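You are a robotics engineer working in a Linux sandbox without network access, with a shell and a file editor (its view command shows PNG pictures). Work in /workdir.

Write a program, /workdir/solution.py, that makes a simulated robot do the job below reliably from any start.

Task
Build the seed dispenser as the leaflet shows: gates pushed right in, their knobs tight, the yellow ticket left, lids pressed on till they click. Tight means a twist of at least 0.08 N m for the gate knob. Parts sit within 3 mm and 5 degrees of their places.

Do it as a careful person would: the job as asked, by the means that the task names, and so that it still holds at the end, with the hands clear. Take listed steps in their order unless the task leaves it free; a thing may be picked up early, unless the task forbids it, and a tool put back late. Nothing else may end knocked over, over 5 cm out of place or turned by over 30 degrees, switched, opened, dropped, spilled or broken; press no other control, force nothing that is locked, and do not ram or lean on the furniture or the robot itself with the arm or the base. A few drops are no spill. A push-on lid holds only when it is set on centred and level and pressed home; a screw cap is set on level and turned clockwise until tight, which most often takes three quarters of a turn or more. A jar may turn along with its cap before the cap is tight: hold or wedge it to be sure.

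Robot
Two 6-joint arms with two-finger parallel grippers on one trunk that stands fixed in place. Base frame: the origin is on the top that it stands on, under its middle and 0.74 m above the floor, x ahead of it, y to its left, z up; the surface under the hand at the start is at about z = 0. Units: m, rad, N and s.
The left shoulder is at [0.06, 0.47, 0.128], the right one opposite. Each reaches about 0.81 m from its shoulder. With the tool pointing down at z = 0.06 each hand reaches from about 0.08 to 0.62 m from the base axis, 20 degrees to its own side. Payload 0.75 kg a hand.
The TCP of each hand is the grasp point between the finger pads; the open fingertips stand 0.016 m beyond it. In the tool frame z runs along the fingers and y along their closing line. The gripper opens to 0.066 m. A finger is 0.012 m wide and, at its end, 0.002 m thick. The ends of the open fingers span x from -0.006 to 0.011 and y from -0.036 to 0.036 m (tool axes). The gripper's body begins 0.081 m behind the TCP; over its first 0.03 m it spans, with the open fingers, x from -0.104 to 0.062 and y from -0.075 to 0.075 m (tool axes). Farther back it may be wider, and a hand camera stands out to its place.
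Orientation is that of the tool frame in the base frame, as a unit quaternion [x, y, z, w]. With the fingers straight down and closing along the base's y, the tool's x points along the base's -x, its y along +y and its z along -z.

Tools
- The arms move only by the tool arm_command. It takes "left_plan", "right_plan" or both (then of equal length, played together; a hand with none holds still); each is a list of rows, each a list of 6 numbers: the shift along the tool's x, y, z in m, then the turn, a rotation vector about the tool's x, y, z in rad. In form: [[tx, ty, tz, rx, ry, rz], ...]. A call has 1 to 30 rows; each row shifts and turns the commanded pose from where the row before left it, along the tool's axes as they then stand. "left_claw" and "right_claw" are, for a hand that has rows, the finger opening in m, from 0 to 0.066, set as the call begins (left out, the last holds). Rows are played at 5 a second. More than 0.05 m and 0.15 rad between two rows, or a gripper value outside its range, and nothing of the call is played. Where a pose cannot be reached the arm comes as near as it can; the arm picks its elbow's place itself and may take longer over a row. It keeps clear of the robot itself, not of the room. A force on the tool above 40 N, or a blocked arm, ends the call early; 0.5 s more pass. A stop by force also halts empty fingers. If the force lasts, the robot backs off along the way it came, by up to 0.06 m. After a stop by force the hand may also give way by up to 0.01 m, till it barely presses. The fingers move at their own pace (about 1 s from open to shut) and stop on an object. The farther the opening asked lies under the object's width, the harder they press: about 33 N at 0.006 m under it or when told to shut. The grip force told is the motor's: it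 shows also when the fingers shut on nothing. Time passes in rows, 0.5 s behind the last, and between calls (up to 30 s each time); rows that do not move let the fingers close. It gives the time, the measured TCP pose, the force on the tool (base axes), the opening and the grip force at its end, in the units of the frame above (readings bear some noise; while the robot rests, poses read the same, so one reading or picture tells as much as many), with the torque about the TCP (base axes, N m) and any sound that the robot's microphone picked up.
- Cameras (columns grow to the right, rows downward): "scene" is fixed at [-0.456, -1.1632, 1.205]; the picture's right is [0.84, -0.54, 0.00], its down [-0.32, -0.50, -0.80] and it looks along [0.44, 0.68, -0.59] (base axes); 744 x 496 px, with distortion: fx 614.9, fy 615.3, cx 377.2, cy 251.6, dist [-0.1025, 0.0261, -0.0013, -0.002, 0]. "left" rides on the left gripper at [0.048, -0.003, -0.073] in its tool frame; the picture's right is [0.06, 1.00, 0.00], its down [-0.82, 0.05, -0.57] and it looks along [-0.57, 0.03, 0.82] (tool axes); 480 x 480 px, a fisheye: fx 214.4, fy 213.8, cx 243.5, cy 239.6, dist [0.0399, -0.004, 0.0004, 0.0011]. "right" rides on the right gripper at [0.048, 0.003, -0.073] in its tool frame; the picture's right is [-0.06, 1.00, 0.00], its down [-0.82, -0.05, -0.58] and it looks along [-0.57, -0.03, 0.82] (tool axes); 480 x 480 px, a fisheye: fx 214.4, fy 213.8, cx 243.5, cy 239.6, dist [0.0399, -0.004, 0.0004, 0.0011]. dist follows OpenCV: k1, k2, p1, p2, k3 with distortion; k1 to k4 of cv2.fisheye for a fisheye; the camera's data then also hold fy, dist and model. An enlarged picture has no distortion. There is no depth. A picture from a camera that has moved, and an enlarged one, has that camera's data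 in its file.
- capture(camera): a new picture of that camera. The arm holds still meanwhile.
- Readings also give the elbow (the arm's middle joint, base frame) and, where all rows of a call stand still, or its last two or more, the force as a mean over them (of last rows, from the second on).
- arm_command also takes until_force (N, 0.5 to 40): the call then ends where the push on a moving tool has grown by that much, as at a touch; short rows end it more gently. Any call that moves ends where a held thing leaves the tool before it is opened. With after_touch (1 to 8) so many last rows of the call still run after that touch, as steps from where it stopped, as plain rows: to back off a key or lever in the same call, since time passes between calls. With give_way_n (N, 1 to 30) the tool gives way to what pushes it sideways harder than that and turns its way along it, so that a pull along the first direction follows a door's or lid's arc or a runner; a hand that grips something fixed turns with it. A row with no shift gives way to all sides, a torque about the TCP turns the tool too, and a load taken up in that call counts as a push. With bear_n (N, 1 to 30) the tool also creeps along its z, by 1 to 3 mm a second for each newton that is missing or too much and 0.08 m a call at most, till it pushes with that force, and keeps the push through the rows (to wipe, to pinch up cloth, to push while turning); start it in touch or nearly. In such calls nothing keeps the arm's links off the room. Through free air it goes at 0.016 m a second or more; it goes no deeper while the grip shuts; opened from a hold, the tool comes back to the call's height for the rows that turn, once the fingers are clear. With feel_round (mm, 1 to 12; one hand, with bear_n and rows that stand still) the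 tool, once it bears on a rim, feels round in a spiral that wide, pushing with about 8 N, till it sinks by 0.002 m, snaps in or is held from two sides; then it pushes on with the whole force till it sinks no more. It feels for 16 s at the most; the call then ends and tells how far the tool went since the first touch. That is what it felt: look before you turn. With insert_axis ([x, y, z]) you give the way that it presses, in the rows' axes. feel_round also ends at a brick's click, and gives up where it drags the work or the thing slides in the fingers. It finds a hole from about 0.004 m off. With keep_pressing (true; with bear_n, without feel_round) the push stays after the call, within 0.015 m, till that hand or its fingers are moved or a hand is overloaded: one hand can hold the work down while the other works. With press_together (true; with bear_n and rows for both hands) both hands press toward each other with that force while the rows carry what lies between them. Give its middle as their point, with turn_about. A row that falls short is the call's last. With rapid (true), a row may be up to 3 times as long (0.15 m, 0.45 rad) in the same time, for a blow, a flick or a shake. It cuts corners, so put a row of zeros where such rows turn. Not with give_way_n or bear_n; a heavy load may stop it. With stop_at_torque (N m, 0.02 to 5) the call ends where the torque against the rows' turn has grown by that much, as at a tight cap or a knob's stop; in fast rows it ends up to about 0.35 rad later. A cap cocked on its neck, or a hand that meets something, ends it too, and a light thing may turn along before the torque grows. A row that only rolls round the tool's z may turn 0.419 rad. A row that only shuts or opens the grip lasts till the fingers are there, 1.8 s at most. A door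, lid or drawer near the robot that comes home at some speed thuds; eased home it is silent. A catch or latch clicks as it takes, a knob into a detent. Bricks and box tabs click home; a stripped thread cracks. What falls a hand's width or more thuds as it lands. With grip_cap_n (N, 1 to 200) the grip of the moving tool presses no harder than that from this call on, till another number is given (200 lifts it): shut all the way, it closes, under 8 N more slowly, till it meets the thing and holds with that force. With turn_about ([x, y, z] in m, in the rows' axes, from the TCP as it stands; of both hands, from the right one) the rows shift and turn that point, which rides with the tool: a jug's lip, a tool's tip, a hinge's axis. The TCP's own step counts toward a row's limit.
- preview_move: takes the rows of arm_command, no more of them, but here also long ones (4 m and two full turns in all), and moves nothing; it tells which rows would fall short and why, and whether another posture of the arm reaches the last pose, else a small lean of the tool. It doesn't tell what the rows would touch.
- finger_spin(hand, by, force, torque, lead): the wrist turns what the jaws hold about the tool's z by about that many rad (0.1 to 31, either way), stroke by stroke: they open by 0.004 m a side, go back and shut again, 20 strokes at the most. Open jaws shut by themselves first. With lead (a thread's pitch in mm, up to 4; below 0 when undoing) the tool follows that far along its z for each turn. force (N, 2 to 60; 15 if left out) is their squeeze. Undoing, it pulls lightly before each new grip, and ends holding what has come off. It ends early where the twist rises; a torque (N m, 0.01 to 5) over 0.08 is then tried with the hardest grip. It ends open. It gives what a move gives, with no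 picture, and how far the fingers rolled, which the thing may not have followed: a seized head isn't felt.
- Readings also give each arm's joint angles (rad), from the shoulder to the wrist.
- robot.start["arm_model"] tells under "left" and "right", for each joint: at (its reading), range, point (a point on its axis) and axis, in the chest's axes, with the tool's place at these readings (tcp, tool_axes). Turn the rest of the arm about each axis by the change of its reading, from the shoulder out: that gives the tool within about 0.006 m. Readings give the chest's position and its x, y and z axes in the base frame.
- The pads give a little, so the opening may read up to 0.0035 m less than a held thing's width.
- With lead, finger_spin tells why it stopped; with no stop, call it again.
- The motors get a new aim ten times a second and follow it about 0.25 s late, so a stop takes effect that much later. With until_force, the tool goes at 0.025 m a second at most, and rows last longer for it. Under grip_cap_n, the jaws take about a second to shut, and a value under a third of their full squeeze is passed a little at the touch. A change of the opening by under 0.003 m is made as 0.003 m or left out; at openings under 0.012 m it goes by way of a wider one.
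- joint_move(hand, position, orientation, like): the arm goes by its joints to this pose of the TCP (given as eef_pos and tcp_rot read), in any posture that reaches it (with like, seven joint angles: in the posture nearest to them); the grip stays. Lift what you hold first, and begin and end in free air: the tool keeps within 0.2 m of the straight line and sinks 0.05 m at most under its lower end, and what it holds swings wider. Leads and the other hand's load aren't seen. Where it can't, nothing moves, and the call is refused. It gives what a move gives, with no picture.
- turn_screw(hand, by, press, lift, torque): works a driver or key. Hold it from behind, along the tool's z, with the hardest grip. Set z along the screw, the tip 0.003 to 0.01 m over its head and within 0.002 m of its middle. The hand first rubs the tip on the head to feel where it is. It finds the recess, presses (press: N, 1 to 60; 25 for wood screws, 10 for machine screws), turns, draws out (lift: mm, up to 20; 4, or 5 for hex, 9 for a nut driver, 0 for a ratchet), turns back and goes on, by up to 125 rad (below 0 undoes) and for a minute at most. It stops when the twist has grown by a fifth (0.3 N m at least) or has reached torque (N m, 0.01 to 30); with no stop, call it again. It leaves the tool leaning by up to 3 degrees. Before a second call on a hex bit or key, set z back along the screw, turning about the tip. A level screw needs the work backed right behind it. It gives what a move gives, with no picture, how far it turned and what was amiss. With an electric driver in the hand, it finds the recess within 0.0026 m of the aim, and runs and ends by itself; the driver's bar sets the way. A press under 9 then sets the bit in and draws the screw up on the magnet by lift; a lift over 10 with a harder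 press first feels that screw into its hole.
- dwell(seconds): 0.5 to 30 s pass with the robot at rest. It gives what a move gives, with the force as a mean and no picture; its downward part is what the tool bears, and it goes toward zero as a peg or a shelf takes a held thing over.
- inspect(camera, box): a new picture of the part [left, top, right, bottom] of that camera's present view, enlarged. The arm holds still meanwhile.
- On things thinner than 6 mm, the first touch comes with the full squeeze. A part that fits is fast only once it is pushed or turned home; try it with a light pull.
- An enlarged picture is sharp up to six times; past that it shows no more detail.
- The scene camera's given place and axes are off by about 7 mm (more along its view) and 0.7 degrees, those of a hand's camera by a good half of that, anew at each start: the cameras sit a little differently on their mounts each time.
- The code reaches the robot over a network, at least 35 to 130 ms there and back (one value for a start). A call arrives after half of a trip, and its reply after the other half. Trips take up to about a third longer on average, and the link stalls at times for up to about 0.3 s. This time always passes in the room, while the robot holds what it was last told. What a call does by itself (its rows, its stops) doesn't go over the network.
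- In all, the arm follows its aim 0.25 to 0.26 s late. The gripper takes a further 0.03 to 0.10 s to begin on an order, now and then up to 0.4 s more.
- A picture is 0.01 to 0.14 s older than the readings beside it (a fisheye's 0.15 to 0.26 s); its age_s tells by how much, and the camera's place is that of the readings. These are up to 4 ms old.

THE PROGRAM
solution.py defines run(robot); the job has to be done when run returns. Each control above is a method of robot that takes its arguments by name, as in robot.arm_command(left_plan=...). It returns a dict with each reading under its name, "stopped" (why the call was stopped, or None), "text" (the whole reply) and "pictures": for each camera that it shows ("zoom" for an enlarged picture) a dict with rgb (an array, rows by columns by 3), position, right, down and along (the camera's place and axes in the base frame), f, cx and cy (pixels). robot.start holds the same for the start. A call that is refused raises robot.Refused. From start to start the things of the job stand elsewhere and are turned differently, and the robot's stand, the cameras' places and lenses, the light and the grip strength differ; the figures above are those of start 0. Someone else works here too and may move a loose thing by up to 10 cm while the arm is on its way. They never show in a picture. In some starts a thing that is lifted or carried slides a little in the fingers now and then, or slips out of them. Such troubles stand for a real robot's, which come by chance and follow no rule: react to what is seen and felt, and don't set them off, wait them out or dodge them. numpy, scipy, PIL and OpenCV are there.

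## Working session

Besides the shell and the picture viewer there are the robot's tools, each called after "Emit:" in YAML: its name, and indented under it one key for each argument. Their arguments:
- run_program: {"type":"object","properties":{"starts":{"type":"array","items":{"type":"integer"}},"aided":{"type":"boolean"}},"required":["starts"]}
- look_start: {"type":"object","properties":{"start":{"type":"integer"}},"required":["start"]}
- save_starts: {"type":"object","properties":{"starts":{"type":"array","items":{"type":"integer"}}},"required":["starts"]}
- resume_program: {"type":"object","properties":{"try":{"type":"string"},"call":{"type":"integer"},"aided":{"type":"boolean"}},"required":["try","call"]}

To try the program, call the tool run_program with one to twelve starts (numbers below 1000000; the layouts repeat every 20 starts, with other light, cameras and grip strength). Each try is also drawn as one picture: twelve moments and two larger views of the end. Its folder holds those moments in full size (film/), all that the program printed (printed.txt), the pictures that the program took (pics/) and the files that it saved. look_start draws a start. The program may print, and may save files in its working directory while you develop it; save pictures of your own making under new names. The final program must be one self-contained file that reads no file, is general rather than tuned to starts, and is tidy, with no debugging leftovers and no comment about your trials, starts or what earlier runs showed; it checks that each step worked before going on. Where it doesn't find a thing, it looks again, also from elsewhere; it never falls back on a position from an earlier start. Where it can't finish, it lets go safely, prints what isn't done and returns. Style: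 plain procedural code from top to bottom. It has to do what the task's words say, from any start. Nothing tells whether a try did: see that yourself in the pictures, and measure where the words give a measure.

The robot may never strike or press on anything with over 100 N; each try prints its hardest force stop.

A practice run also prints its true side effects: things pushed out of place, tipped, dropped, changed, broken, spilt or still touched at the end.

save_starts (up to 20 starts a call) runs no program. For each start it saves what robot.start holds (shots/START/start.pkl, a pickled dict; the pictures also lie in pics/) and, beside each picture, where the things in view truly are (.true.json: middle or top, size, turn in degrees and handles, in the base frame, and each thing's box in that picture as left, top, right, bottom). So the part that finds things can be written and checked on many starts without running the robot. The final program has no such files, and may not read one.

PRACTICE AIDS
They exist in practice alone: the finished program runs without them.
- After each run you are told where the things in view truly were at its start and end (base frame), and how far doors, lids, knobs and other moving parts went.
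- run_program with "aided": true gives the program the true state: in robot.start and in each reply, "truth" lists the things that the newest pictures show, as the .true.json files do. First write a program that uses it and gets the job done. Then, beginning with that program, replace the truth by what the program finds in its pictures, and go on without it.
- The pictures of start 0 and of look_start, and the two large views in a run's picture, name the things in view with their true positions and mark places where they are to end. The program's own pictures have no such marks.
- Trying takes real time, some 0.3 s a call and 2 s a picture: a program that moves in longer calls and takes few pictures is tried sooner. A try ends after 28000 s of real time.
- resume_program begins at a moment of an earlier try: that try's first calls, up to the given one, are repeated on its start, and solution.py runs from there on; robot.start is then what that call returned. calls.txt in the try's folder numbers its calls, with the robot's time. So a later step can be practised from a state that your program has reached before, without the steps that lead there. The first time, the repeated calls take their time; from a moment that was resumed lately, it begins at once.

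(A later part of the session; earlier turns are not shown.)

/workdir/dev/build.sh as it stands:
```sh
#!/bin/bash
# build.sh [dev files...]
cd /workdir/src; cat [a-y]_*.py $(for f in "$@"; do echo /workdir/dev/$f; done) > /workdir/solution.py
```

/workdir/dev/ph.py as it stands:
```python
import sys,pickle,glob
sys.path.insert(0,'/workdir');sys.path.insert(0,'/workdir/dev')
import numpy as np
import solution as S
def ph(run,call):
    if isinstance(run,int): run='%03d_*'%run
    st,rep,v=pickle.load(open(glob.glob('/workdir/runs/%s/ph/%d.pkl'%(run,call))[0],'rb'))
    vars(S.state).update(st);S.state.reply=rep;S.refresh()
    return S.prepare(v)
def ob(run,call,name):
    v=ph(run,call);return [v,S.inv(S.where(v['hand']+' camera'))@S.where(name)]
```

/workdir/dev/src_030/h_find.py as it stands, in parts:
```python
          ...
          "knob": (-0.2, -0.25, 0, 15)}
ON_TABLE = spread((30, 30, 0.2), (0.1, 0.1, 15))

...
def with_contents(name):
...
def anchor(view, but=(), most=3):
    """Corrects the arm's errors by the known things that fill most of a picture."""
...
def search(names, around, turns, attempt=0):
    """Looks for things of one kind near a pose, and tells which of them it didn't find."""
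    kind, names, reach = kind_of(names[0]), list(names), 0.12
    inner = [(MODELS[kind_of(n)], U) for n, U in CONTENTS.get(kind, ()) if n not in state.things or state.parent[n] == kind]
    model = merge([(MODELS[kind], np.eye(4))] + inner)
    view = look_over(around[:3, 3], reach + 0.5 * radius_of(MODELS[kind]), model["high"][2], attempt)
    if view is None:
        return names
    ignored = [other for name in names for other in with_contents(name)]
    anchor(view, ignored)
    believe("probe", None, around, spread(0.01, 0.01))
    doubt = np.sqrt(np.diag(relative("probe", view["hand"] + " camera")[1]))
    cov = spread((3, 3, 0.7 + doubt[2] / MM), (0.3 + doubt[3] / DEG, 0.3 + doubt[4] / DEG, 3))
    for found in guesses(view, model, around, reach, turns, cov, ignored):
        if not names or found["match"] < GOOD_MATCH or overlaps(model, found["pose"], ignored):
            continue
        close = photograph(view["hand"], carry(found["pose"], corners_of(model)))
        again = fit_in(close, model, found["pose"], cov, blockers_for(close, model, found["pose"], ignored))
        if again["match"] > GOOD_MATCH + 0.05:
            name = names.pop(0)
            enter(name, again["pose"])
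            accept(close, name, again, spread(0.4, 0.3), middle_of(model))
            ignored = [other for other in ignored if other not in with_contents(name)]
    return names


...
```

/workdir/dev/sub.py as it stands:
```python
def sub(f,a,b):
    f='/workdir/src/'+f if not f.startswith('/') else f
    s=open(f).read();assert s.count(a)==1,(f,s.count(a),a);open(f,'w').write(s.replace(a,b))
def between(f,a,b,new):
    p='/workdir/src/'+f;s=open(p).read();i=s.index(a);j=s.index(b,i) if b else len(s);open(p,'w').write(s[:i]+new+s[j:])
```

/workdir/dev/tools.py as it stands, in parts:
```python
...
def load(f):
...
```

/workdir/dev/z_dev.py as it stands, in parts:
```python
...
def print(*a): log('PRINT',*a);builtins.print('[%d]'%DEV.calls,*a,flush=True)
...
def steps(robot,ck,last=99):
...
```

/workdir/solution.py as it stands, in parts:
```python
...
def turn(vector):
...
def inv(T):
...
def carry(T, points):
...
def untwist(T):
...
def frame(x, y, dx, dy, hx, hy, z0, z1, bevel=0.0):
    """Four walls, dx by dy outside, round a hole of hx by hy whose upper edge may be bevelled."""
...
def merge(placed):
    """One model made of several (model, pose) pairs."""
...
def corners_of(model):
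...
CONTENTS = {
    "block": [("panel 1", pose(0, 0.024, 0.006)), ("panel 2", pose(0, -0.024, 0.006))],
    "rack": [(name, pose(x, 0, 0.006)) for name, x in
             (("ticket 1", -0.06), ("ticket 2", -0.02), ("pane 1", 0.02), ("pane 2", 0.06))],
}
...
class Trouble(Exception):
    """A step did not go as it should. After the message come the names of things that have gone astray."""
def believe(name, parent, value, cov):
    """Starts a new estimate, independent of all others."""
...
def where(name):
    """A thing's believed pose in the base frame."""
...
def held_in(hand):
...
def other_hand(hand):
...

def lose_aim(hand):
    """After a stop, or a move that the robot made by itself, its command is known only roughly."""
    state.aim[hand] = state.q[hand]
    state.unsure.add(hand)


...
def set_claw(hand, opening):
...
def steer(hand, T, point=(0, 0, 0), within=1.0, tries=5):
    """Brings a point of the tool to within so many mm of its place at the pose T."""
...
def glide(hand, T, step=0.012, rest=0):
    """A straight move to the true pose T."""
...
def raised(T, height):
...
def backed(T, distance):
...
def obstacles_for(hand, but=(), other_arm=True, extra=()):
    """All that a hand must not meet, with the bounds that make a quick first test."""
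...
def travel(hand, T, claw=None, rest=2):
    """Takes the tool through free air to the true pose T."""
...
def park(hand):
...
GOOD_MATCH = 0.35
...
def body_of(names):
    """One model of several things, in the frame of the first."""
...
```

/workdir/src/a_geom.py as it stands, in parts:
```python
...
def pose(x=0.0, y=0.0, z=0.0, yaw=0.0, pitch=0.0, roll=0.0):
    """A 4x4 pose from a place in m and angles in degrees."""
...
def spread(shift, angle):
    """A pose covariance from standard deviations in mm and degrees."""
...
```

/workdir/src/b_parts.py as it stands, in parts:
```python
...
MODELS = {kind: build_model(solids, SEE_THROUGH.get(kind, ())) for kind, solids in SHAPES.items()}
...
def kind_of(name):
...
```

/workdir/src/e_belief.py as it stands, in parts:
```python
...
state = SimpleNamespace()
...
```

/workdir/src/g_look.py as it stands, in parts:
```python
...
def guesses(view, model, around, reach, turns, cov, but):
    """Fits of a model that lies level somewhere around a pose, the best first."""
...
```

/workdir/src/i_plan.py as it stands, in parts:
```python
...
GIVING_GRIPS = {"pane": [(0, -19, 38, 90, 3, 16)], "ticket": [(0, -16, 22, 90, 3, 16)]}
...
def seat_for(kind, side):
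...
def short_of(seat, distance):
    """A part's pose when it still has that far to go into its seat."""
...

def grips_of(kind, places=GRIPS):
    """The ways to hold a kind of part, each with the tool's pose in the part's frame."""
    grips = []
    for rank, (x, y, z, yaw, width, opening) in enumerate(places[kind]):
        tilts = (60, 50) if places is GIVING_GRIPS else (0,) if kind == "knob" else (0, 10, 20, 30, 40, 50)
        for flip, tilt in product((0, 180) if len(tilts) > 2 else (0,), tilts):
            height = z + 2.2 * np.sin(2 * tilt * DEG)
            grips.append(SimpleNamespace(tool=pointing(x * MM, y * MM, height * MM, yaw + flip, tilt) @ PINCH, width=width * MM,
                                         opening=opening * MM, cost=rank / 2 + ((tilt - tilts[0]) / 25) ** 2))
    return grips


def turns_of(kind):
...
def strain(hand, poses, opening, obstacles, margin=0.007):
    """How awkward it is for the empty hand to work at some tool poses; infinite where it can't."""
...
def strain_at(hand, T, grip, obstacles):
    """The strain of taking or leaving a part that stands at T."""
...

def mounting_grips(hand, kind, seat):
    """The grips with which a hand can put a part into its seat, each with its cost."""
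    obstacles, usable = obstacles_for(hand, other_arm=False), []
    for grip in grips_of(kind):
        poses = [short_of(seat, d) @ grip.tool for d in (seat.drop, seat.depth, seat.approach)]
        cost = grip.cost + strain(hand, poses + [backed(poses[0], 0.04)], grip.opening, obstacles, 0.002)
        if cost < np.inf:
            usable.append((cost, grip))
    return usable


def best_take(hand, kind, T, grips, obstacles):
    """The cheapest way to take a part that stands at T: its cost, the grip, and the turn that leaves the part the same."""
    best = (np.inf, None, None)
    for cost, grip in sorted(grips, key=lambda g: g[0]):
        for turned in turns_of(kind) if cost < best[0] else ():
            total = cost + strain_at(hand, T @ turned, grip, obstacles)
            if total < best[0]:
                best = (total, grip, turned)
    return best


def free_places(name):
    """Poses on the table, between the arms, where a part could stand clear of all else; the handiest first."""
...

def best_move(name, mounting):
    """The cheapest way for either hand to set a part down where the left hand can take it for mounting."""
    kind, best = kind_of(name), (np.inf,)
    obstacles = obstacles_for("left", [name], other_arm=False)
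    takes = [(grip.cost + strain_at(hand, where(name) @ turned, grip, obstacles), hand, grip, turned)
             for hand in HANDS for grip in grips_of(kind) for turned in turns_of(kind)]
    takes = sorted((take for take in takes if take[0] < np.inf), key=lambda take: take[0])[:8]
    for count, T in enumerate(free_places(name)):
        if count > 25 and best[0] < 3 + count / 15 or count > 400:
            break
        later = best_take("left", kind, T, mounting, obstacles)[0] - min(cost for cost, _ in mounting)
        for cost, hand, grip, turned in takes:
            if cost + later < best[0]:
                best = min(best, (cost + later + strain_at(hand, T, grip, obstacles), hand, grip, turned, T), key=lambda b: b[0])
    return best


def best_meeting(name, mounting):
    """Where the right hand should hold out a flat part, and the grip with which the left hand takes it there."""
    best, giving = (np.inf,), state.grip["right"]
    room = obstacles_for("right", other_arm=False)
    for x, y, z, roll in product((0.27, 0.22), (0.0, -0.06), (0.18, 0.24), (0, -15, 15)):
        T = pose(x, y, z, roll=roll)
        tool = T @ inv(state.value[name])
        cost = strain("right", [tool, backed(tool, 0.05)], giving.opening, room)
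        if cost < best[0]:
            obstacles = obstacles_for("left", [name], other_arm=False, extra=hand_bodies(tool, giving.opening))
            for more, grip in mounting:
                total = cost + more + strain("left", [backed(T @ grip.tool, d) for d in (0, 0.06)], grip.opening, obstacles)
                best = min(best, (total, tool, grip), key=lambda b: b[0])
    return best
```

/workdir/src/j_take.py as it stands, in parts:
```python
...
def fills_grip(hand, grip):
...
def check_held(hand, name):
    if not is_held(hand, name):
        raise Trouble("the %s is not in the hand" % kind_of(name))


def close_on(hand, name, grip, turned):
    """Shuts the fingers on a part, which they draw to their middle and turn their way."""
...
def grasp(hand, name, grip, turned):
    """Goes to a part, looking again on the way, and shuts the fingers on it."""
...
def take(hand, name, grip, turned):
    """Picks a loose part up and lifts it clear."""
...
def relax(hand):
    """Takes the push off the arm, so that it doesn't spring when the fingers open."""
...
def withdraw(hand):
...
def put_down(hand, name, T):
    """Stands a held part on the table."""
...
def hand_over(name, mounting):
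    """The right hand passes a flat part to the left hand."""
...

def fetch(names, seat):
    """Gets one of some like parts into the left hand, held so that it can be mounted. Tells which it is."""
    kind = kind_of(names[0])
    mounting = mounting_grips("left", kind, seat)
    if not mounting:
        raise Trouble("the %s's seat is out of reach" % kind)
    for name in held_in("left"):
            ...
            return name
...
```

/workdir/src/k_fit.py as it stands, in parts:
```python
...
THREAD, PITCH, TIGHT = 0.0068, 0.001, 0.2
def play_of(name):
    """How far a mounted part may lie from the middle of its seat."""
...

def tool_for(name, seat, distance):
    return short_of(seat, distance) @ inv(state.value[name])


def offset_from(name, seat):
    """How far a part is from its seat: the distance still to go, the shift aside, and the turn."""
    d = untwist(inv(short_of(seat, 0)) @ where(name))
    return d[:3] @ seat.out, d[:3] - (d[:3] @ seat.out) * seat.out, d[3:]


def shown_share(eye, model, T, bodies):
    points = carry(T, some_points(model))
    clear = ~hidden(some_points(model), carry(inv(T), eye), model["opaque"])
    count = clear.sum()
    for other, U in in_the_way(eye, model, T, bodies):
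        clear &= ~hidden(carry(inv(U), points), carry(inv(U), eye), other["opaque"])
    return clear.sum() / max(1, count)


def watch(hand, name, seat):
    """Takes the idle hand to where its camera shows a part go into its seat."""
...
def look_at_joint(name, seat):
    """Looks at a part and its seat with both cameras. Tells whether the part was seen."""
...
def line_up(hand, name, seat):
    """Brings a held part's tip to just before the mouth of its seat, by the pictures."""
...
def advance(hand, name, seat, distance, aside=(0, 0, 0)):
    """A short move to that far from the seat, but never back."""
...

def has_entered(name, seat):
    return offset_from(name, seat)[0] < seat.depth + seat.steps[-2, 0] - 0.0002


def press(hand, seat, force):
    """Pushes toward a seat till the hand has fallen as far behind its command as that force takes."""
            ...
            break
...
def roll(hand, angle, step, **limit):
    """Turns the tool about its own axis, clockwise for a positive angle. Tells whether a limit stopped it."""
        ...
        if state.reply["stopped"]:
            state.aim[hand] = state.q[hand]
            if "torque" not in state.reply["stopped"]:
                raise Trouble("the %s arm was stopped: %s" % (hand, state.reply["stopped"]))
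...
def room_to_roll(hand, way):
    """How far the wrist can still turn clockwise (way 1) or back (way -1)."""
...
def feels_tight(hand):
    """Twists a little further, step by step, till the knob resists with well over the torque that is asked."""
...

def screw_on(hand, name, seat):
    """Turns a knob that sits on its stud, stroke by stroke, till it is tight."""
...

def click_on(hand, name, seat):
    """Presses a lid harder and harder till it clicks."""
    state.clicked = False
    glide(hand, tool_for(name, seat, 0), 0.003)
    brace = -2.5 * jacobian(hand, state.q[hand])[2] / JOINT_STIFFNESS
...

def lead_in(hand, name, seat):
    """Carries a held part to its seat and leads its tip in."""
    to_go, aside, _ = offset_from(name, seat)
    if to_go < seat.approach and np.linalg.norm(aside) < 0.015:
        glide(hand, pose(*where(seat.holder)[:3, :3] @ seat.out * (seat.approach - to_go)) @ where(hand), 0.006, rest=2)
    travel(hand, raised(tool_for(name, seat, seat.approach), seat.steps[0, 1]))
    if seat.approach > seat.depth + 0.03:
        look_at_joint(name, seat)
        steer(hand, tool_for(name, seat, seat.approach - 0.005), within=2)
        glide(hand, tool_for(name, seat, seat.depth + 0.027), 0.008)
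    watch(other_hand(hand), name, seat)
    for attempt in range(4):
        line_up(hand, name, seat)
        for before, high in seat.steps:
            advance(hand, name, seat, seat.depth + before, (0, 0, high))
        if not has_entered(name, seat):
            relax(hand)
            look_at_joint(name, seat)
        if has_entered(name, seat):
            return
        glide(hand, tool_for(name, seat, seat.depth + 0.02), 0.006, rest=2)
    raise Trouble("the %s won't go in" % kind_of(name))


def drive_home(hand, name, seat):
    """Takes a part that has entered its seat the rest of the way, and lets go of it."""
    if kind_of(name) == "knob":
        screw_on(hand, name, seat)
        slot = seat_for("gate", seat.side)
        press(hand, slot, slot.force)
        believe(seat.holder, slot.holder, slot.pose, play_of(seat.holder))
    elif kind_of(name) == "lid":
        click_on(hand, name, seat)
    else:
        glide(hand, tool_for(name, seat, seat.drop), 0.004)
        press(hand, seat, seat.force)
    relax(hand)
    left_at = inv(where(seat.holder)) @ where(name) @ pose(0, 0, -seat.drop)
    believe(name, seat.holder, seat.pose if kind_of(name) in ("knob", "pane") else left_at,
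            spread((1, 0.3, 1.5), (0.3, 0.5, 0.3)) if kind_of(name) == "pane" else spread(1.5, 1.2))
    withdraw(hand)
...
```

```bash
cd /workdir; grep -c "def leeway_of" src/*.py | grep -v ":0"; tail -3 dev/sub.py; grep -hE "accept #[0-9]+ . (lid|knob) . m=0\.4.*sd \[ ?[23][0-9]\." runs/030_*/log.txt /dev/null; grep -lE "accept #[0-9]+ . (lid|knob) . m=0\.4.*sd \[ ?[23][0-9]\." runs/030_*/log.txt; grep -B4 "SEARCH \['lid" runs/030_start11/log.txt | cut -c1-200
```

```text
src/g_look.py:1
    s=open(f).read();assert s.count(a)==1,(f,s.count(a),a);open(f,'w').write(s.replace(a,b))
def between(f,a,b,new):
    p='/workdir/src/'+f;s=open(p).read();i=s.index(a);j=s.index(b,i) if b else len(s);open(p,'w').write(s[:i]+new+s[j:])
[109 153s]   accept #145 l lid 2 m=0.43 n=198 d [ 0.  0.  0.  0. -0.  0.] sd [30.1 30.1  0.5  0.2  0.2 15. ]
[60 71s]   accept #62 r knob 1 m=0.48 n=115 d [ 0.   0.   1.5  0.6  0.  -0. ] sd [30.1 30.1  1.2  0.2  0.2 15. ]
[642 934s]   accept #434 l knob 1 m=0.43 n=19 d [ 0.   0.  -0.5  0.1 -0.   0. ] sd [30.1 30.1  1.1  0.3  0.3 15. ]
[60 69s]   accept #62 r knob 1 m=0.49 n=115 d [ 0.   0.   2.3 -0.2 -0.7 -0. ] sd [30.1 30.1  1.1  0.2  0.2 15. ]
runs/030_start11/log.txt
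runs/030_start4/log.txt
runs/030_start6/log.txt
[55 72s]   accept #52 r spout 1 m=0.60 n=657 d [ 0.3 -0.7  0.3  0.1 -0.  -0. ] sd [0.9 1.  1.1 0.2 0.3 0.4]
[55 72s]   accept #53 r spout 2 m=0.61 n=492 d [ 0.  -0.   0.3  0.  -0.1  0.1] sd [0.7 0.7 0.9 0.2 0.3 0.3]
[55 72s]   guesses ['0.69/1.0@181,23,2', '0.58/1.0@181,17,2', '0.32/1.0@158,22,2', '0.29/1.0@180,47,-3', '0.21/0.9@177,46,11', '0.18/1.0@183,-11,9']
[56 72s]   accept #55 r lid 1 m=0.74 n=240 d [ 0.   0.  -2.7 -0.6 -0.  -0. ] sd [30.1 30.1  0.7  0.2  0.2 15. ]
[56 72s] SEARCH ['lid 1', 'lid 2'] [161.  -5.   0.] left ['lid 2']
[58 75s]   accept #56 r foot m=0.66 n=1505 d [ 1.3 -2.5 -1.4 -0.1 -0.  -0.3] sd [2.8 2.3 2.3 0.4 0.4 0.4]
[58 75s]   accept #57 r bracket m=0.61 n=772 d [ 0.1  0.5  2.3  0.3  0.2 -0.1] sd [1.3 1.2 1.6 0.2 0.3 0.4]
[58 75s]   accept #58 r pan m=0.71 n=98 d [-0.1  0.3 -0.6  0.   0.1  0. ] sd [1.  0.8 0.9 0.2 0.2 0.3]
[58 75s]   guesses ['0.25/0.9@116,64,88', '0.25/0.9@116,64,-91', '0.21/1.1@119,58,73', '0.18/1.0@188,-51,-87', '0.17/0.8@133,68,17', '0.13/0.8@125,62,-71']
[58 75s] SEARCH ['lid 2'] [161.  -5.   0.] left ['lid 2']
[60 79s]   accept #60 r bracket m=0.70 n=525 d [ 1.   0.8  2.1  0.2 -0.  -0.1] sd [3.7 2.6 5.9 0.5 0.4 0.4]
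[60 79s]   accept #61 r foot m=0.71 n=1298 d [ 0.3 -0.5 -0.7  0.   0.2 -0. ] sd [1.  1.5 1.3 0.2 0.3 0.2]
[60 79s]   accept #62 r pan m=0.68 n=495 d [-0.2 -0.5  0.5 -0.1 -0.2  0. ] sd [1.3 0.8 0.7 0.2 0.2 0.3]
[60 79s]   guesses ['0.43/1.0@-41,115,-4', '0.43/1.0@-31,117,88', '0.43/1.0@-31,117,-91', '0.42/1.0@-34,106,13', '0.37/1.0@-23,108,0', '0.36/1.0@-17,101,-10']
[66 79s] SEARCH ['lid 2'] [31. -5.  0.] left ['lid 2']
[68 83s]   accept #70 r foot m=0.67 n=1416 d [ 1.5 -1.2 -0.7 -0.2 -0.1 -0.2] sd [2.4 1.9 2.4 0.3 0.3 0.3]
[68 83s]   accept #71 r bracket m=0.71 n=876 d [-0.4  0.3  1.1  0.1  0.1  0. ] sd [1.3 1.2 1.4 0.2 0.2 0.3]
[68 83s]   accept #72 r pan m=0.61 n=619 d [-0.1 -0.1 -0.2 -0.   0.1  0. ] sd [1.  0.8 0.9 0.2 0.2 0.2]
[68 83s]   guesses ['0.19/1.0@180,-33,0', '0.18/1.0@245,-35,-91', '0.17/1.0@189,-43,-85', '0.17/1.0@245,-33,88', '0.14/1.0@190,-43,87', '0.14/1.0@194,-38,10']
[68 83s] SEARCH ['lid 2'] [ 161. -135.    0.] left ['lid 2']
[70 88s]   accept #74 l foot m=0.62 n=1877 d [-0.7 -0.2 -1.5 -0.   0.2 -0. ] sd [1.7 2.  1.5 0.3 0.3 0.3]
[70 88s]   NO MATCH #75 l ['rack', 'ticket 1'] (np.float64(0.23), 660)
[70 88s]   accept #76 l grid m=0.48 n=1216 d [ 0.8 -1.2  0.5  0.  -0.1 -0.1] sd [0.9 1.1 1.2 0.2 0.2 0.3]
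[70 88s]   guesses ['0.20/0.9@246,34,90', '0.20/0.9@246,34,-89', '0.18/1.0@211,233,93', '0.18/1.0@211,233,-86', '0.18/1.0@225,234,88', '0.13/0.9@255,27,72']
[70 88s] SEARCH ['lid 2'] [161. 125.   0.] left ['lid 2']
[72 92s]   accept #78 r hopper 2 m=0.55 n=1274 d [-0.2 -0.2  0.7  0.1 -0.1 -0.1] sd [1.7 1.9 1.3 0.3 0.3 0.4]
[72 92s]   accept #79 r hopper 1 m=0.52 n=1163 d [-0.5 -0.   0.3  0.1  0.  -0. ] sd [0.9 0.8 0.9 0.2 0.2 0.4]
[72 92s]   accept #80 r gate 2 m=0.70 n=307 d [-1.3 -0.2  0.7  0.   0.1 -0.1] sd [0.8 1.1 0.9 0.2 0.2 0.3]
[72 92s]   guesses ['0.21/1.0@247,30,92', '0.20/1.0@247,30,-87', '0.14/0.8@254,36,7', '0.13/1.0@247,0,81']
[72 92s] SEARCH ['lid 2'] [291.  -5.   0.] left ['lid 2']
[74 98s]   accept #82 r lid 1 m=0.70 n=292 d [ 1.6  1.2 -0.2  0.2  0.  -0. ] sd [2.2 2.  1.8 0.3 0.3 0.4]
[74 98s]   guesses ['0.15/1.0@-76,-38,-79', '0.13/1.0@151,-30,0', '0.10/1.0@-84,-46,79', '0.10/1.0@131,-14,-60', '0.09/1.0@-84,-15,70', '0.08/1.0@115,-21,-71']
[74 98s] SEARCH ['lid 2'] [  31. -135.    0.] left ['lid 2']
[76 102s]   accept #84 l gate 2 m=0.58 n=308 d [-0.3 -1.3  1.3 -0.3 -0.1  0.1] sd [1.5 1.6 1.2 0.3 0.3 0.3]
[76 102s]   accept #85 l lid 1 m=0.62 n=313 d [-0.7 -1.2  0.8 -0.1 -0.1  0.1] sd [0.9 0.8 0.9 0.2 0.2 0.4]
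[76 102s]   accept #86 l gate 1 m=0.59 n=240 d [-0.5  0.2  0.5 -0.1 -0.   0. ] sd [0.7 0.6 0.8 0.2 0.2 0.3]
[76 102s]   guesses ['0.21/1.0@110,55,88', '0.20/1.0@94,128,-90', '0.20/1.0@94,128,89', '0.13/1.0@77,78,-30', '0.10/0.9@103,242,91', '0.10/0.9@103,242,-88']
[76 102s] SEARCH ['lid 2'] [ 31. 125.   0.] left ['lid 2']
[78 106s]   accept #88 r rack m=0.51 n=776 d [ 0.2  2.4 -0.6  0.3 -0.2 -0. ] sd [1.8 1.7 1.2 0.3 0.3 0.4]
[78 106s]   accept #89 r hopper 1 m=0.58 n=1159 d [ 0.7 -1.9 -0.3 -0.1 -0.  -0.2] sd [1.1 0.9 0.9 0.2 0.2 0.4]
[78 106s]   accept #90 r gate 2 m=0.68 n=272 d [-0.9 -1.3 -0.5 -0.1  0.   0.1] sd [0.9 1.  1.1 0.2 0.2 0.3]
[78 106s]   guesses ['0.19/1.0@349,-145,-63', '0.18/1.0@315,-161,-65', '0.17/1.0@177,-34,-7', '0.15/1.0@316,-170,25', '0.15/0.9@361,-149,25', '0.12/0.9@343,-158,23']
[78 106s] SEARCH ['lid 2'] [ 291. -135.    0.] left ['lid 2']
[80 110s]   accept #92 l foot m=0.59 n=1909 d [-0.7  1.2 -0.6  0.2  0.3 -0.1] sd [1.6 1.6 1.  0.3 0.3 0.3]
[80 110s]   accept #93 l gate 2 m=0.61 n=291 d [ 0.2 -0.4  0.2 -0.2  0.   0.1] sd [0.7 0.8 0.8 0.2 0.2 0.3]
[80 110s]   accept #94 l gate 1 m=0.69 n=280 d [ 0.  -0.2  0.  -0.  -0.   0. ] sd [0.5 0.5 0.7 0.2 0.2 0.3]
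[80 110s]   guesses ['0.27/1.1@232,234,-86', '0.27/1.1@232,234,93', '0.19/1.0@254,44,2', '0.17/0.9@245,34,-90', '0.17/0.9@245,34,89', '0.11/1.0@250,37,15']
[80 110s] SEARCH ['lid 2'] [291. 125.   0.] left ['lid 2']
[82 114s]   accept #96 r foot m=0.57 n=1514 d [ 0.3 -1.1 -2.3 -0.3  0.1 -0.1] sd [2.7 1.9 2.9 0.3 0.3 0.3]
[82 114s]   accept #97 r bracket m=0.70 n=871 d [-0.5  0.3  1.1  0.2  0.1  0.1] sd [1.4 1.2 1.5 0.2 0.3 0.3]
[82 114s]   accept #98 r pan m=0.58 n=569 d [-0.  -0.3  0.3 -0.1 -0.   0. ] sd [1.1 0.8 0.9 0.2 0.2 0.2]
[82 114s]   guesses ['0.17/0.9@145,-375,-44', '0.16/1.0@59,-339,0', '0.14/1.0@156,-168,72', '0.12/1.0@132,-162,77', '0.12/1.0@146,-363,45', '0.10/0.9@163,-160,84']
[82 114s] SEARCH ['lid 2'] [ 161. -265.    0.] left ['lid 2']
[84 118s]   accept #100 l foot m=0.57 n=1736 d [-0.1 -1.1 -0.1 -0.1  0.  -0.1] sd [1.7 1.9 1.6 0.3 0.3 0.3]
[84 118s]   accept #101 l bracket m=0.59 n=822 d [-0.2 -0.8 -1.2 -0.3  0.   0.1] sd [1.1 0.9 1.1 0.2 0.2 0.3]
[84 118s]   accept #102 l pan m=0.55 n=540 d [ 0.4 -0.1  1.3 -0.3 -0.2 -0.2] sd [0.6 0.6 0.7 0.2 0.2 0.2]
[84 118s]   guesses ['0.23/0.9@211,238,-90', '0.23/0.9@211,238,89', '0.20/0.9@200,248,-2', '0.20/0.8@224,238,90', '0.19/0.9@189,239,86', '0.19/0.9@189,239,-93']
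[84 118s] SEARCH ['lid 2'] [161. 255.   0.] left ['lid 2']
[86 122s]   accept #104 r foot m=0.62 n=1448 d [-1.5  0.8  0.6  0.1  0.2  0.1] sd [1.9 1.7 1.5 0.3 0.3 0.3]
[86 122s]   accept #105 r hopper 2 m=0.51 n=1357 d [-0.3 -0.5  0.3  0.  -0.  -0.1] sd [0.8 0.9 0.8 0.2 0.2 0.3]
[86 122s]   accept #106 r hopper 1 m=0.54 n=1328 d [-0.   0.   0.3  0.  -0.1 -0. ] sd [0.7 0.6 0.7 0.2 0.2 0.3]
[86 122s]   guesses ['0.36/1.0@488,5,-1', '0.35/0.9@467,66,7', '0.35/0.9@471,38,7', '0.33/0.8@461,46,-82', '0.21/0.6@447,45,95', '0.21/0.6@447,45,-84']
[88 122s] SEARCH ['lid 2'] [421.  -5.   0.] left ['lid 2']
[90 127s]   NO MATCH #110 r ['foot'] (0.0, 0)
[90 127s]   accept #111 r bracket m=0.72 n=741 d [ 2.5 -0.3  0.6  0.1 -0.1 -0.2] sd [3.7 1.9 3.8 0.3 0.3 0.3]
[90 127s]   NO MATCH #112 r ['pan'] (0.0, 0)
[90 127s]   guesses ['0.25/1.0@-72,-377,-89', '0.25/1.0@-72,-377,90', '0.20/1.0@47,-340,0', '0.19/1.0@38,-331,90', '0.19/1.0@38,-331,-89', '0.17/1.0@-91,-378,90']
[90 127s] SEARCH ['lid 2'] [  31. -265.    0.] left ['lid 2']
[92 131s]   accept #114 l gate 2 m=0.47 n=297 d [ 0.5 -1.4  1.2 -0.3 -0.1  0. ] sd [1.7 1.9 1.5 0.3 0.3 0.3]
[92 131s]   accept #115 l gate 1 m=0.53 n=299 d [-0.1 -0.2 -0.2 -0.1  0.1  0.1] sd [0.7 0.7 0.8 0.2 0.2 0.3]
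[92 131s]   guesses ['0.27/0.9@-75,377,-89', '0.25/1.0@-33,369,-44', '0.24/1.0@54,339,0', '0.18/1.0@63,330,-89', '0.18/1.0@63,330,90', '0.17/1.0@72,330,-89']
[92 131s] SEARCH ['lid 2'] [ 31. 255.   0.] left ['lid 2']
[94 135s]   accept #117 r rack m=0.60 n=694 d [ 2.6 -1.3  1.2 -0.3 -0.4  0.1] sd [1.7 1.8 1.3 0.3 0.3 0.4]
[94 135s]   accept #118 r spout 2 m=0.59 n=575 d [-2.2 -0.3 -0.7 -0.1 -0.   0.2] sd [1.  0.8 1.  0.2 0.2 0.3]
[94 135s]   accept #119 r lid 1 m=0.57 n=248 d [-0.8  0.9  2.3  0.2  0.3 -0.1] sd [0.8 0.9 1.1 0.2 0.2 0.3]
[94 135s]   guesses ['0.21/0.9@355,-150,22', '0.19/0.9@357,-142,-73', '0.15/0.8@360,-145,-84', '0.15/0.9@359,-145,91', '0.14/0.9@347,-155,10', '0.11/0.8@330,-166,14']
[94 135s] SEARCH ['lid 2'] [ 291. -265.    0.] left ['lid 2']
[96 139s]   accept #121 l foot m=0.60 n=1617 d [-0.4  0.6 -0.8  0.   0.2 -0. ] sd [1.6 1.6 1.2 0.3 0.3 0.3]
[96 139s]   accept #122 l pan m=0.57 n=541 d [ 0.  -0.   1.7 -0.1 -0.2 -0. ] sd [0.6 0.9 0.9 0.2 0.2 0.3]
[96 139s]   accept #123 l bracket m=0.58 n=609 d [ 0.4  0.2 -0.1  0.   0.1  0.1] sd [0.6 0.6 0.8 0.2 0.2 0.2]
[96 139s]   guesses ['0.39/0.8@383,267,-3', '0.38/0.8@339,270,-4', '0.35/0.9@325,271,-4', '0.21/0.7@354,269,-4', '0.20/0.8@401,271,-4', '0.18/0.7@298,280,-13']
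[98 139s] SEARCH ['lid 2'] [291. 255.   0.] left ['lid 2']
[100 142s]   accept #127 r foot m=0.61 n=942 d [-0.2  0.1  0.6  0.   0.   0. ] sd [2.1 1.7 1.8 0.3 0.3 0.3]
[100 142s]   accept #128 r rack m=0.44 n=563 d [-0.5 -0.4  0.9 -0.1  0.1 -0. ] sd [1.1 0.9 1.  0.2 0.2 0.3]
[100 142s]   accept #129 r hopper 1 m=0.62 n=1553 d [-0.1  0.3 -0.   0.  -0.1  0.1] sd [0.6 0.5 0.6 0.1 0.2 0.2]
[100 142s]   guesses ['0.41/1.0@496,-46,-91', '0.41/1.0@496,-46,87', '0.35/1.0@496,-73,-90', '0.34/1.0@496,-74,89', '0.31/1.0@351,-152,25', '0.30/1.0@482,-59,-1']
[102 142s] SEARCH ['lid 2'] [ 421. -135.    0.] left ['lid 2']
[104 146s]   accept #133 l foot m=0.59 n=1750 d [-0.9  0.6  0.4  0.1  0.1 -0.1] sd [1.6 1.6 1.  0.3 0.3 0.3]
[104 146s]   accept #134 l hopper 2 m=0.39 n=1404 d [-0.3  0.4 -0.5  0.   0.  -0. ] sd [0.9 0.7 0.8 0.2 0.2 0.3]
[104 146s]   accept #135 l grid m=0.57 n=940 d [-0.3 -0.1 -0.4 -0.  -0.  -0. ] sd [0.7 0.8 0.9 0.2 0.2 0.3]
[104 146s]   guesses ['0.16/1.0@460,144,85', '0.16/0.9@456,82,85', '0.16/0.9@464,204,86', '0.13/0.9@460,148,-92', '0.09/1.0@475,211,1', '0.05/0.7@463,203,-91']
[104 146s] SEARCH ['lid 2'] [421. 125.   0.] left ['lid 2']
[106 150s]   accept #137 r foot m=0.58 n=1048 d [-0.3 -1.1 -2.  -0.3  0.   0. ] sd [2.3 1.5 2.1 0.3 0.3 0.3]
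[106 150s]   accept #138 r bracket m=0.63 n=820 d [-0.2  0.1  1.4  0.2  0.2  0. ] sd [0.9 1.  1.1 0.1 0.3 0.2]
[106 150s]   accept #139 r pan m=0.77 n=254 d [-0.1  0.  -0.7  0.1  0.1  0. ] sd [0.9 0.5 0.7 0.2 0.1 0.2]
[106 150s]   guesses ['0.15/0.8@476,-141,-72', '0.14/0.7@480,-179,-2', '0.13/0.8@483,-168,87', '0.10/0.8@481,-157,-71', '0.04/0.6@470,-172,17', '0.02/0.7@468,-160,30']
[106 150s] SEARCH ['lid 2'] [ 421. -265.    0.] left ['lid 2']
--
[108 153s]   accept #142 l grid m=0.53 n=1220 d [ 0.3 -0.9 -0.1 -0.  -0.1 -0.1] sd [0.6 0.9 0.9 0.2 0.2 0.3]
[108 153s]   accept #143 l pan m=0.77 n=520 d [-0.2 -0.5  0.9  0.1 -0.2  0.1] sd [0.5 0.6 0.7 0.2 0.2 0.2]
[108 153s]   guesses ['0.44/0.8@343,270,-4', '0.39/0.9@323,272,-4', '0.39/1.0@385,267,-4', '0.36/0.8@373,268,-4', '0.14/0.7@361,274,-7', '0.13/0.7@405,268,0']
[109 153s]   accept #145 l lid 2 m=0.43 n=198 d [ 0.  0.  0.  0. -0.  0.] sd [30.1 30.1  0.5  0.2  0.2 15. ]
[109 153s] SEARCH ['lid 2'] [421. 255.   0.] left []
```

```bash
cd /workdir; python - <<'E'
import json,glob
for s in (0,11):
    t=json.load(open(glob.glob('shots/%d/pics/*scene.true.json'%s)[0]))
    t=t if isinstance(t,list) else t.get('things',t)
    for x in t:
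        n=x.get('name','')
        if 'lid' in n or 'knob' in n: print(s,n,x.get('middle') or x.get('top'))
E
cat > /tmp/w/t2.py <<'E'
import sys;sys.path.insert(0,'/workdir/dev')
from ph import *
for run,c,name,around,turns in (('030_start11',55,'lid 2',(161,-5),45),('030_start0',59,'knob 2',(163,-100),15),('030_start0',58,'knob 2',(163,-100),15)):
    try: v=ph(run,c)
    except Exception as e: print(c,'none');continue
    S.state.furniture[0]=(S.POLE,np.eye(4));S.anchor(v)
    g=S.guesses(v,S.MODELS[S.kind_of(name)],S.pose(around[0]/1e3,around[1]/1e3),0.12,turns,S.spread((3,3,2),(.5,.5,3)),[])
    print(run,c,[(round(f['match'],2),(f['pose'][:2,3]*1e3).round().tolist()) for f in g[:4]])
E
dev/build.sh; cd /tmp/w; python t2.py
```

```text
0 slide gate None
0 slide gate None
11 slide gate None
11 slide gate None
030_start11 55 [(np.float64(0.7), [182.0, 24.0]), (np.float64(0.7), [79.0, 66.0]), (np.float64(0.69), [182.0, 24.0]), (np.float64(0.41), [81.0, 63.0])]
030_start0 59 [(np.float64(0.77), [80.0, -68.0]), (np.float64(0.77), [80.0, -68.0]), (np.float64(0.66), [222.0, -179.0])]
58 none
```

```bash
cd /workdir; cat > /tmp/w/e3.py <<'E'
import sys;sys.path.insert(0,'/workdir/dev')
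from sub import *
# ---- find
sub('h_find.py','''ON_TABLE = spread(''','''# The share of its edges that a part has to show to count as found. Plain shapes fit false places more easily.
LIKENESS = {"foot": 0.44, "block": 0.5, "panel": 0.5, "pan": 0.55, "grid": 0.38, "bracket": 0.41, "spout": 0.44, "gate": 0.5,
            "knob": 0.46, "hopper": 0.38, "rack": 0.35, "pane": 0.5, "ticket": 0.55, "lid": 0.52}
ON_TABLE = spread(''')
sub('h_find.py','''    inner = [(MODELS[kind_of(n)], U) for n, U in CONTENTS.get(kind, ()) if n not in state.things or state.parent[n] == kind]
    model = merge([(MODELS[kind], np.eye(4))] + inner)
''','''    if names[0] in state.things:
        model = body_of(with_contents(names[0]))
    else:
        model = merge([(MODELS[kind], np.eye(4))] + [(MODELS[kind_of(inner)], U) for inner, U in CONTENTS.get(kind, ())])
''')
sub('h_find.py','if not names or found["match"] < GOOD_MATCH or','if not names or found["match"] < LIKENESS[kind] - 0.1 or')
sub('h_find.py','if again["match"] > GOOD_MATCH + 0.05:','if again["match"] > LIKENESS[kind] and again["count"] > 40:')
# ---- plan
between('i_plan.py','def best_move','def best_meeting','''def best_move(name, mounting):
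    """The cheapest way for either hand to set a part down where the left hand can take it for mounting."""
    kind, holder, best = kind_of(name), state.parent[name], (np.inf,)
    obstacles = obstacles_for("left", [name], other_arm=False)
    if holder in HANDS:
        takes = [(0, holder, SimpleNamespace(tool=inv(state.value[name]), opening=state.grip[holder].opening), np.eye(4))]
    else:
        takes = [(grip.cost + strain_at(hand, where(name) @ turned, grip, obstacles), hand, grip, turned)
                 for hand in HANDS for grip in grips_of(kind) for turned in turns_of(kind)]
    takes = sorted((take for take in takes if take[0] < np.inf), key=lambda take: take[0])[:8]
    for count, T in enumerate(free_places(name) if takes else ()):
        if count > 25 and best[0] < 3 + count / 15 or count > 400:
            break
        later = best_take("left", kind, T, mounting, obstacles)[0] - min(cost for cost, _ in mounting)
        for cost, hand, grip, turned in takes:
            if cost + later < best[0]:
                best = min(best, (cost + later + strain_at(hand, T, grip, obstacles), hand, grip, turned, T), key=lambda b: b[0])
    return best


''')
sub('i_plan.py','''def grips_of(kind''','''def tool_for(name, seat, distance):
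    return short_of(seat, distance) @ inv(state.value[name])


def offset_from(name, seat):
    """How far a part is from its seat: the distance still to go, the shift aside, and the turn."""
    d = untwist(inv(short_of(seat, 0)) @ where(name))
    return d[:3] @ seat.out, d[:3] - (d[:3] @ seat.out) * seat.out, d[3:]


def has_entered(name, seat):
    to_go, aside, _ = offset_from(name, seat)
    return -0.01 < to_go < seat.depth + seat.steps[-2, 0] - 0.0002 and np.linalg.norm(aside) < 0.006


def grips_of(kind''')
between('k_fit.py','def tool_for','def shown_share','')
between('k_fit.py','def has_entered','def press','')
between('i_plan.py','def mounting_grips','def best_take','''def strain_in(seat, tool, opening, obstacles, margin):
    """The strain of putting a part into its seat with the tool at this pose in the part's frame."""
    poses = [short_of(seat, distance) @ tool for distance in (seat.drop, seat.depth, seat.approach)]
    return strain("left", poses + [backed(poses[0], 0.04)], opening, obstacles, margin)


def mounting_grips(kind, seat, but):
    """The grips with which the left hand can put a part into its seat, each with its cost."""
    obstacles = obstacles_for("left", but, other_arm=False)
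    costs = [(grip.cost + strain_in(seat, grip.tool, grip.opening, obstacles, 0.002), grip) for grip in grips_of(kind)]
    return [(cost, grip) for cost, grip in costs if cost < np.inf]


def can_mount(name, seat):
    """Whether a part can still go into its seat as it now lies in the left hand."""
    return kind_of(name) in GIVING_GRIPS or \\
        strain_in(seat, inv(state.value[name]), state.grip["left"].opening, obstacles_for("left", other_arm=False), -0.002) < np.inf


def grip_in_seat(name, seat):
    """The grip with which the left hand can take hold again of a part that it has left at its seat, or None."""
    obstacles = obstacles_for("left", [name], other_arm=False)
    costs = [(cost + strain("left", [backed(where(name) @ grip.tool, d) for d in (0, 0.06)], grip.opening, obstacles, -0.001), grip)
             for cost, grip in mounting_grips(kind_of(name), seat, [name])]
    return min([(np.inf, None)] + costs, key=lambda c: c[0])[1]


''')
# ---- take
between('j_take.py','def fetch',None,'''def draw_out(name, seat):
    """Takes a held part that is at its seat straight back out."""
    to_go, aside, _ = offset_from(name, seat)
    if -0.01 < to_go < seat.approach - 0.005 and np.linalg.norm(aside) < 0.02:
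        glide("left", pose(*where(seat.holder)[:3, :3] @ seat.out * (seat.approach - to_go)) @ where("left"), 0.006, rest=2)


def fetch_flat(name, mounting):
    if not held_in("right"):
        giving = [(grip.cost, grip) for grip in grips_of(kind_of(name), GIVING_GRIPS)]
        _, grip, turned = best_take("right", kind_of(name), where(name), giving, obstacles_for("right", other_arm=False))
        if grip is None:
            raise Trouble("no hand can take the " + kind_of(name), name)
        take("right", name, grip, turned)
    hand_over(held_in("right")[0], mounting)
    return held_in("left")[0]


def fetch(names, seat):
    """Gets one of some like parts into the left hand, held so that it can be mounted. Tells which it is."""
    kind = kind_of(names[0])
    mounting = mounting_grips(kind, seat, names)
    if not mounting:
        raise Trouble("the %s's seat is out of reach" % kind)
    for name in names:
        if state.parent[name] == seat.holder and grip_in_seat(name, seat):
            grasp("left", name, grip_in_seat(name, seat), np.eye(4))
    for name in held_in("left"):
        if kind == "knob" and has_entered(name, seat):
            return name
        draw_out(name, seat)
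        if can_mount(name, seat):
            return name
    if kind in GIVING_GRIPS:
        return fetch_flat(names[0], mounting)
    for name in held_in("left") + held_in("right"):
        move = best_move(name, mounting)
        if move[0] == np.inf:
            raise Trouble("there is no room to set the %s down" % kind)
        put_down(move[1], name, move[4])
    for moves in range(3):
        obstacles = obstacles_for("left", other_arm=False)
        (cost, grip, turned), name = min(((best_take("left", kind, where(n), mounting, obstacles), n) for n in names),
                                         key=lambda take: take[0][0])
        if cost < min(cost for cost, _ in mounting) + 2 + 2 * moves:
            take("left", name, grip, turned)
            return name
        move, other = min(((best_move(n, mounting), n) for n in names), key=lambda move: move[0][0])
        if move[0] < np.inf:
            take(move[1], other, move[2], move[3])
            put_down(move[1], other, move[4])
    raise Trouble("no hand can take the " + kind, *names)


''')
# ---- fit
sub('k_fit.py','''        raise Trouble("the %s is not in the hand" % kind_of(name))
    glide''','''        raise Trouble("the %s is not in the hand" % kind_of(name))
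    if not can_mount(name, seat):
        raise Trouble("the %s has slid in the fingers" % kind_of(name))
    glide''')
sub('k_fit.py','''            state.aim[hand] = state.q[hand]
            if "torque"''','''            lose_aim(hand)
            if "torque"''')
between('k_fit.py','def screw_on','def click_on','''def centre_on(hand, name):
    centred = where(hand).copy()
    centred[:3, 3] = (where(name) @ state.grip[hand].tool)[:3, 3]
    steer(hand, centred, within=1.5, tries=2)


def screw_on(hand, name, seat):
    """Turns a knob that sits on its stud, stroke by stroke, till it is tight."""
    park(other_hand(hand))
    height = min(THREAD, offset_from(name, seat)[0])
    advance(hand, name, seat, height - 0.003)
    for stroke in range(12):
        angle = room_to_roll(hand, 1)
        tight = roll(hand, angle, 0.3 if height > 0.003 else 0.1, stop_at_torque=0.1) and feels_tight(hand)
        height = 0 if tight else max(0, height - PITCH * angle / (2 * np.pi))
        believe(name, seat.holder, raised(seat.pose, height), spread(0.7, 0.8))
        if tight or stroke == 0:
            relax(hand)
        if tight:
            return
        set_claw(hand, 0.048)
        centre_on(hand, name)
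        roll(hand, room_to_roll(hand, -1), 0.4)
        centre_on(hand, name)
        set_claw(hand, 0.0)
        if not fills_grip(hand, state.grip[hand]):
            raise Trouble("the knob has left the fingers")
    raise Trouble("the knob doesn't get tight")


''')
sub('k_fit.py','''    state.clicked = False
    glide(hand, tool_for(name, seat, 0), 0.003)''','''    glide(hand, tool_for(name, seat, 0), 0.003)''')
between('k_fit.py','def lead_in',None,'''def lead_in(hand, name, seat):
    """Carries a held part to its seat and leads its tip in."""
    travel(hand, raised(tool_for(name, seat, seat.approach), seat.steps[0, 1]))
    if seat.approach > seat.depth + 0.03:
        look_at_joint(name, seat)
        steer(hand, tool_for(name, seat, seat.approach - 0.005), within=2)
        glide(hand, tool_for(name, seat, seat.depth + 0.027), 0.008)
    watch(other_hand(hand), name, seat)
    for attempt in range(4):
        line_up(hand, name, seat)
        for before, high in seat.steps:
            advance(hand, name, seat, seat.depth + before, (0, 0, high))
        if not has_entered(name, seat):
            advance(hand, name, seat, seat.depth + seat.steps[-1, 0])
        if not has_entered(name, seat):
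            relax(hand)
            look_at_joint(name, seat)
        if has_entered(name, seat):
            return
        glide(hand, tool_for(name, seat, seat.depth + 0.02), 0.006, rest=2)
    raise Trouble("the %s won't go in" % kind_of(name))


def sits_right(name, seat, spare=0.0):
    """Whether a part is in its seat, with none of its corners standing proud."""
    corners = corners_of(MODELS[kind_of(name)])
    proud = ((carry(inv(short_of(seat, 0)) @ where(name), corners) - corners) @ seat.out).max()
    limit = {"gate": 0.002, "pan": 0.0025}.get(kind_of(name), 0.003)
    return proud < limit + spare and np.linalg.norm(offset_from(name, seat)[1]) < 0.003 + spare


def drive_home(hand, name, seat):
    """Takes a part that has entered its seat the rest of the way."""
    if kind_of(name) == "knob":
        screw_on(hand, name, seat)
        slot = seat_for("gate", seat.side)
        press(hand, slot, slot.force)
        relax(hand)
        believe(seat.holder, slot.holder, slot.pose, play_of(seat.holder))
    elif kind_of(name) == "lid":
        click_on(hand, name, seat)
        relax(hand)
    else:
        glide(hand, tool_for(name, seat, seat.drop), 0.004)
        press(hand, seat, seat.force)
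        relax(hand)
        look_at_joint(name, seat)
        if not sits_right(name, seat, 0.0015 + 1.3 * seat.drop):
            raise Trouble("the %s is stuck on its way in" % kind_of(name))


def install(hand, name, seat):
    """Puts a held part into its seat, lets go of it, and looks whether it stays there."""
    state.clicked = False
    if not has_entered(name, seat):
        lead_in(hand, name, seat)
    drive_home(hand, name, seat)
    believe(name, seat.holder, seat.pose, spread(0.7, 0.8))
    withdraw(hand)
    right = look_at_joint(name, seat) and sits_right(name, seat)
    if kind_of(name) == "knob":
        right = right and sits_right(seat.holder, seat_for("gate", seat.side))
    if not right and kind_of(name) != "lid":
        if grip_in_seat(name, seat):
            raise Trouble("the %s is not in its place" % kind_of(name))
        print("The %s may not sit right, and the fingers can't get at it." % kind_of(name))
    believe(name, seat.holder, seat.pose, play_of(name))


''')
E
python /tmp/w/e3.py; dev/build.sh; python -m pyflakes solution.py 2>/dev/null || python -m py_compile solution.py
```

```text
(no output)
```

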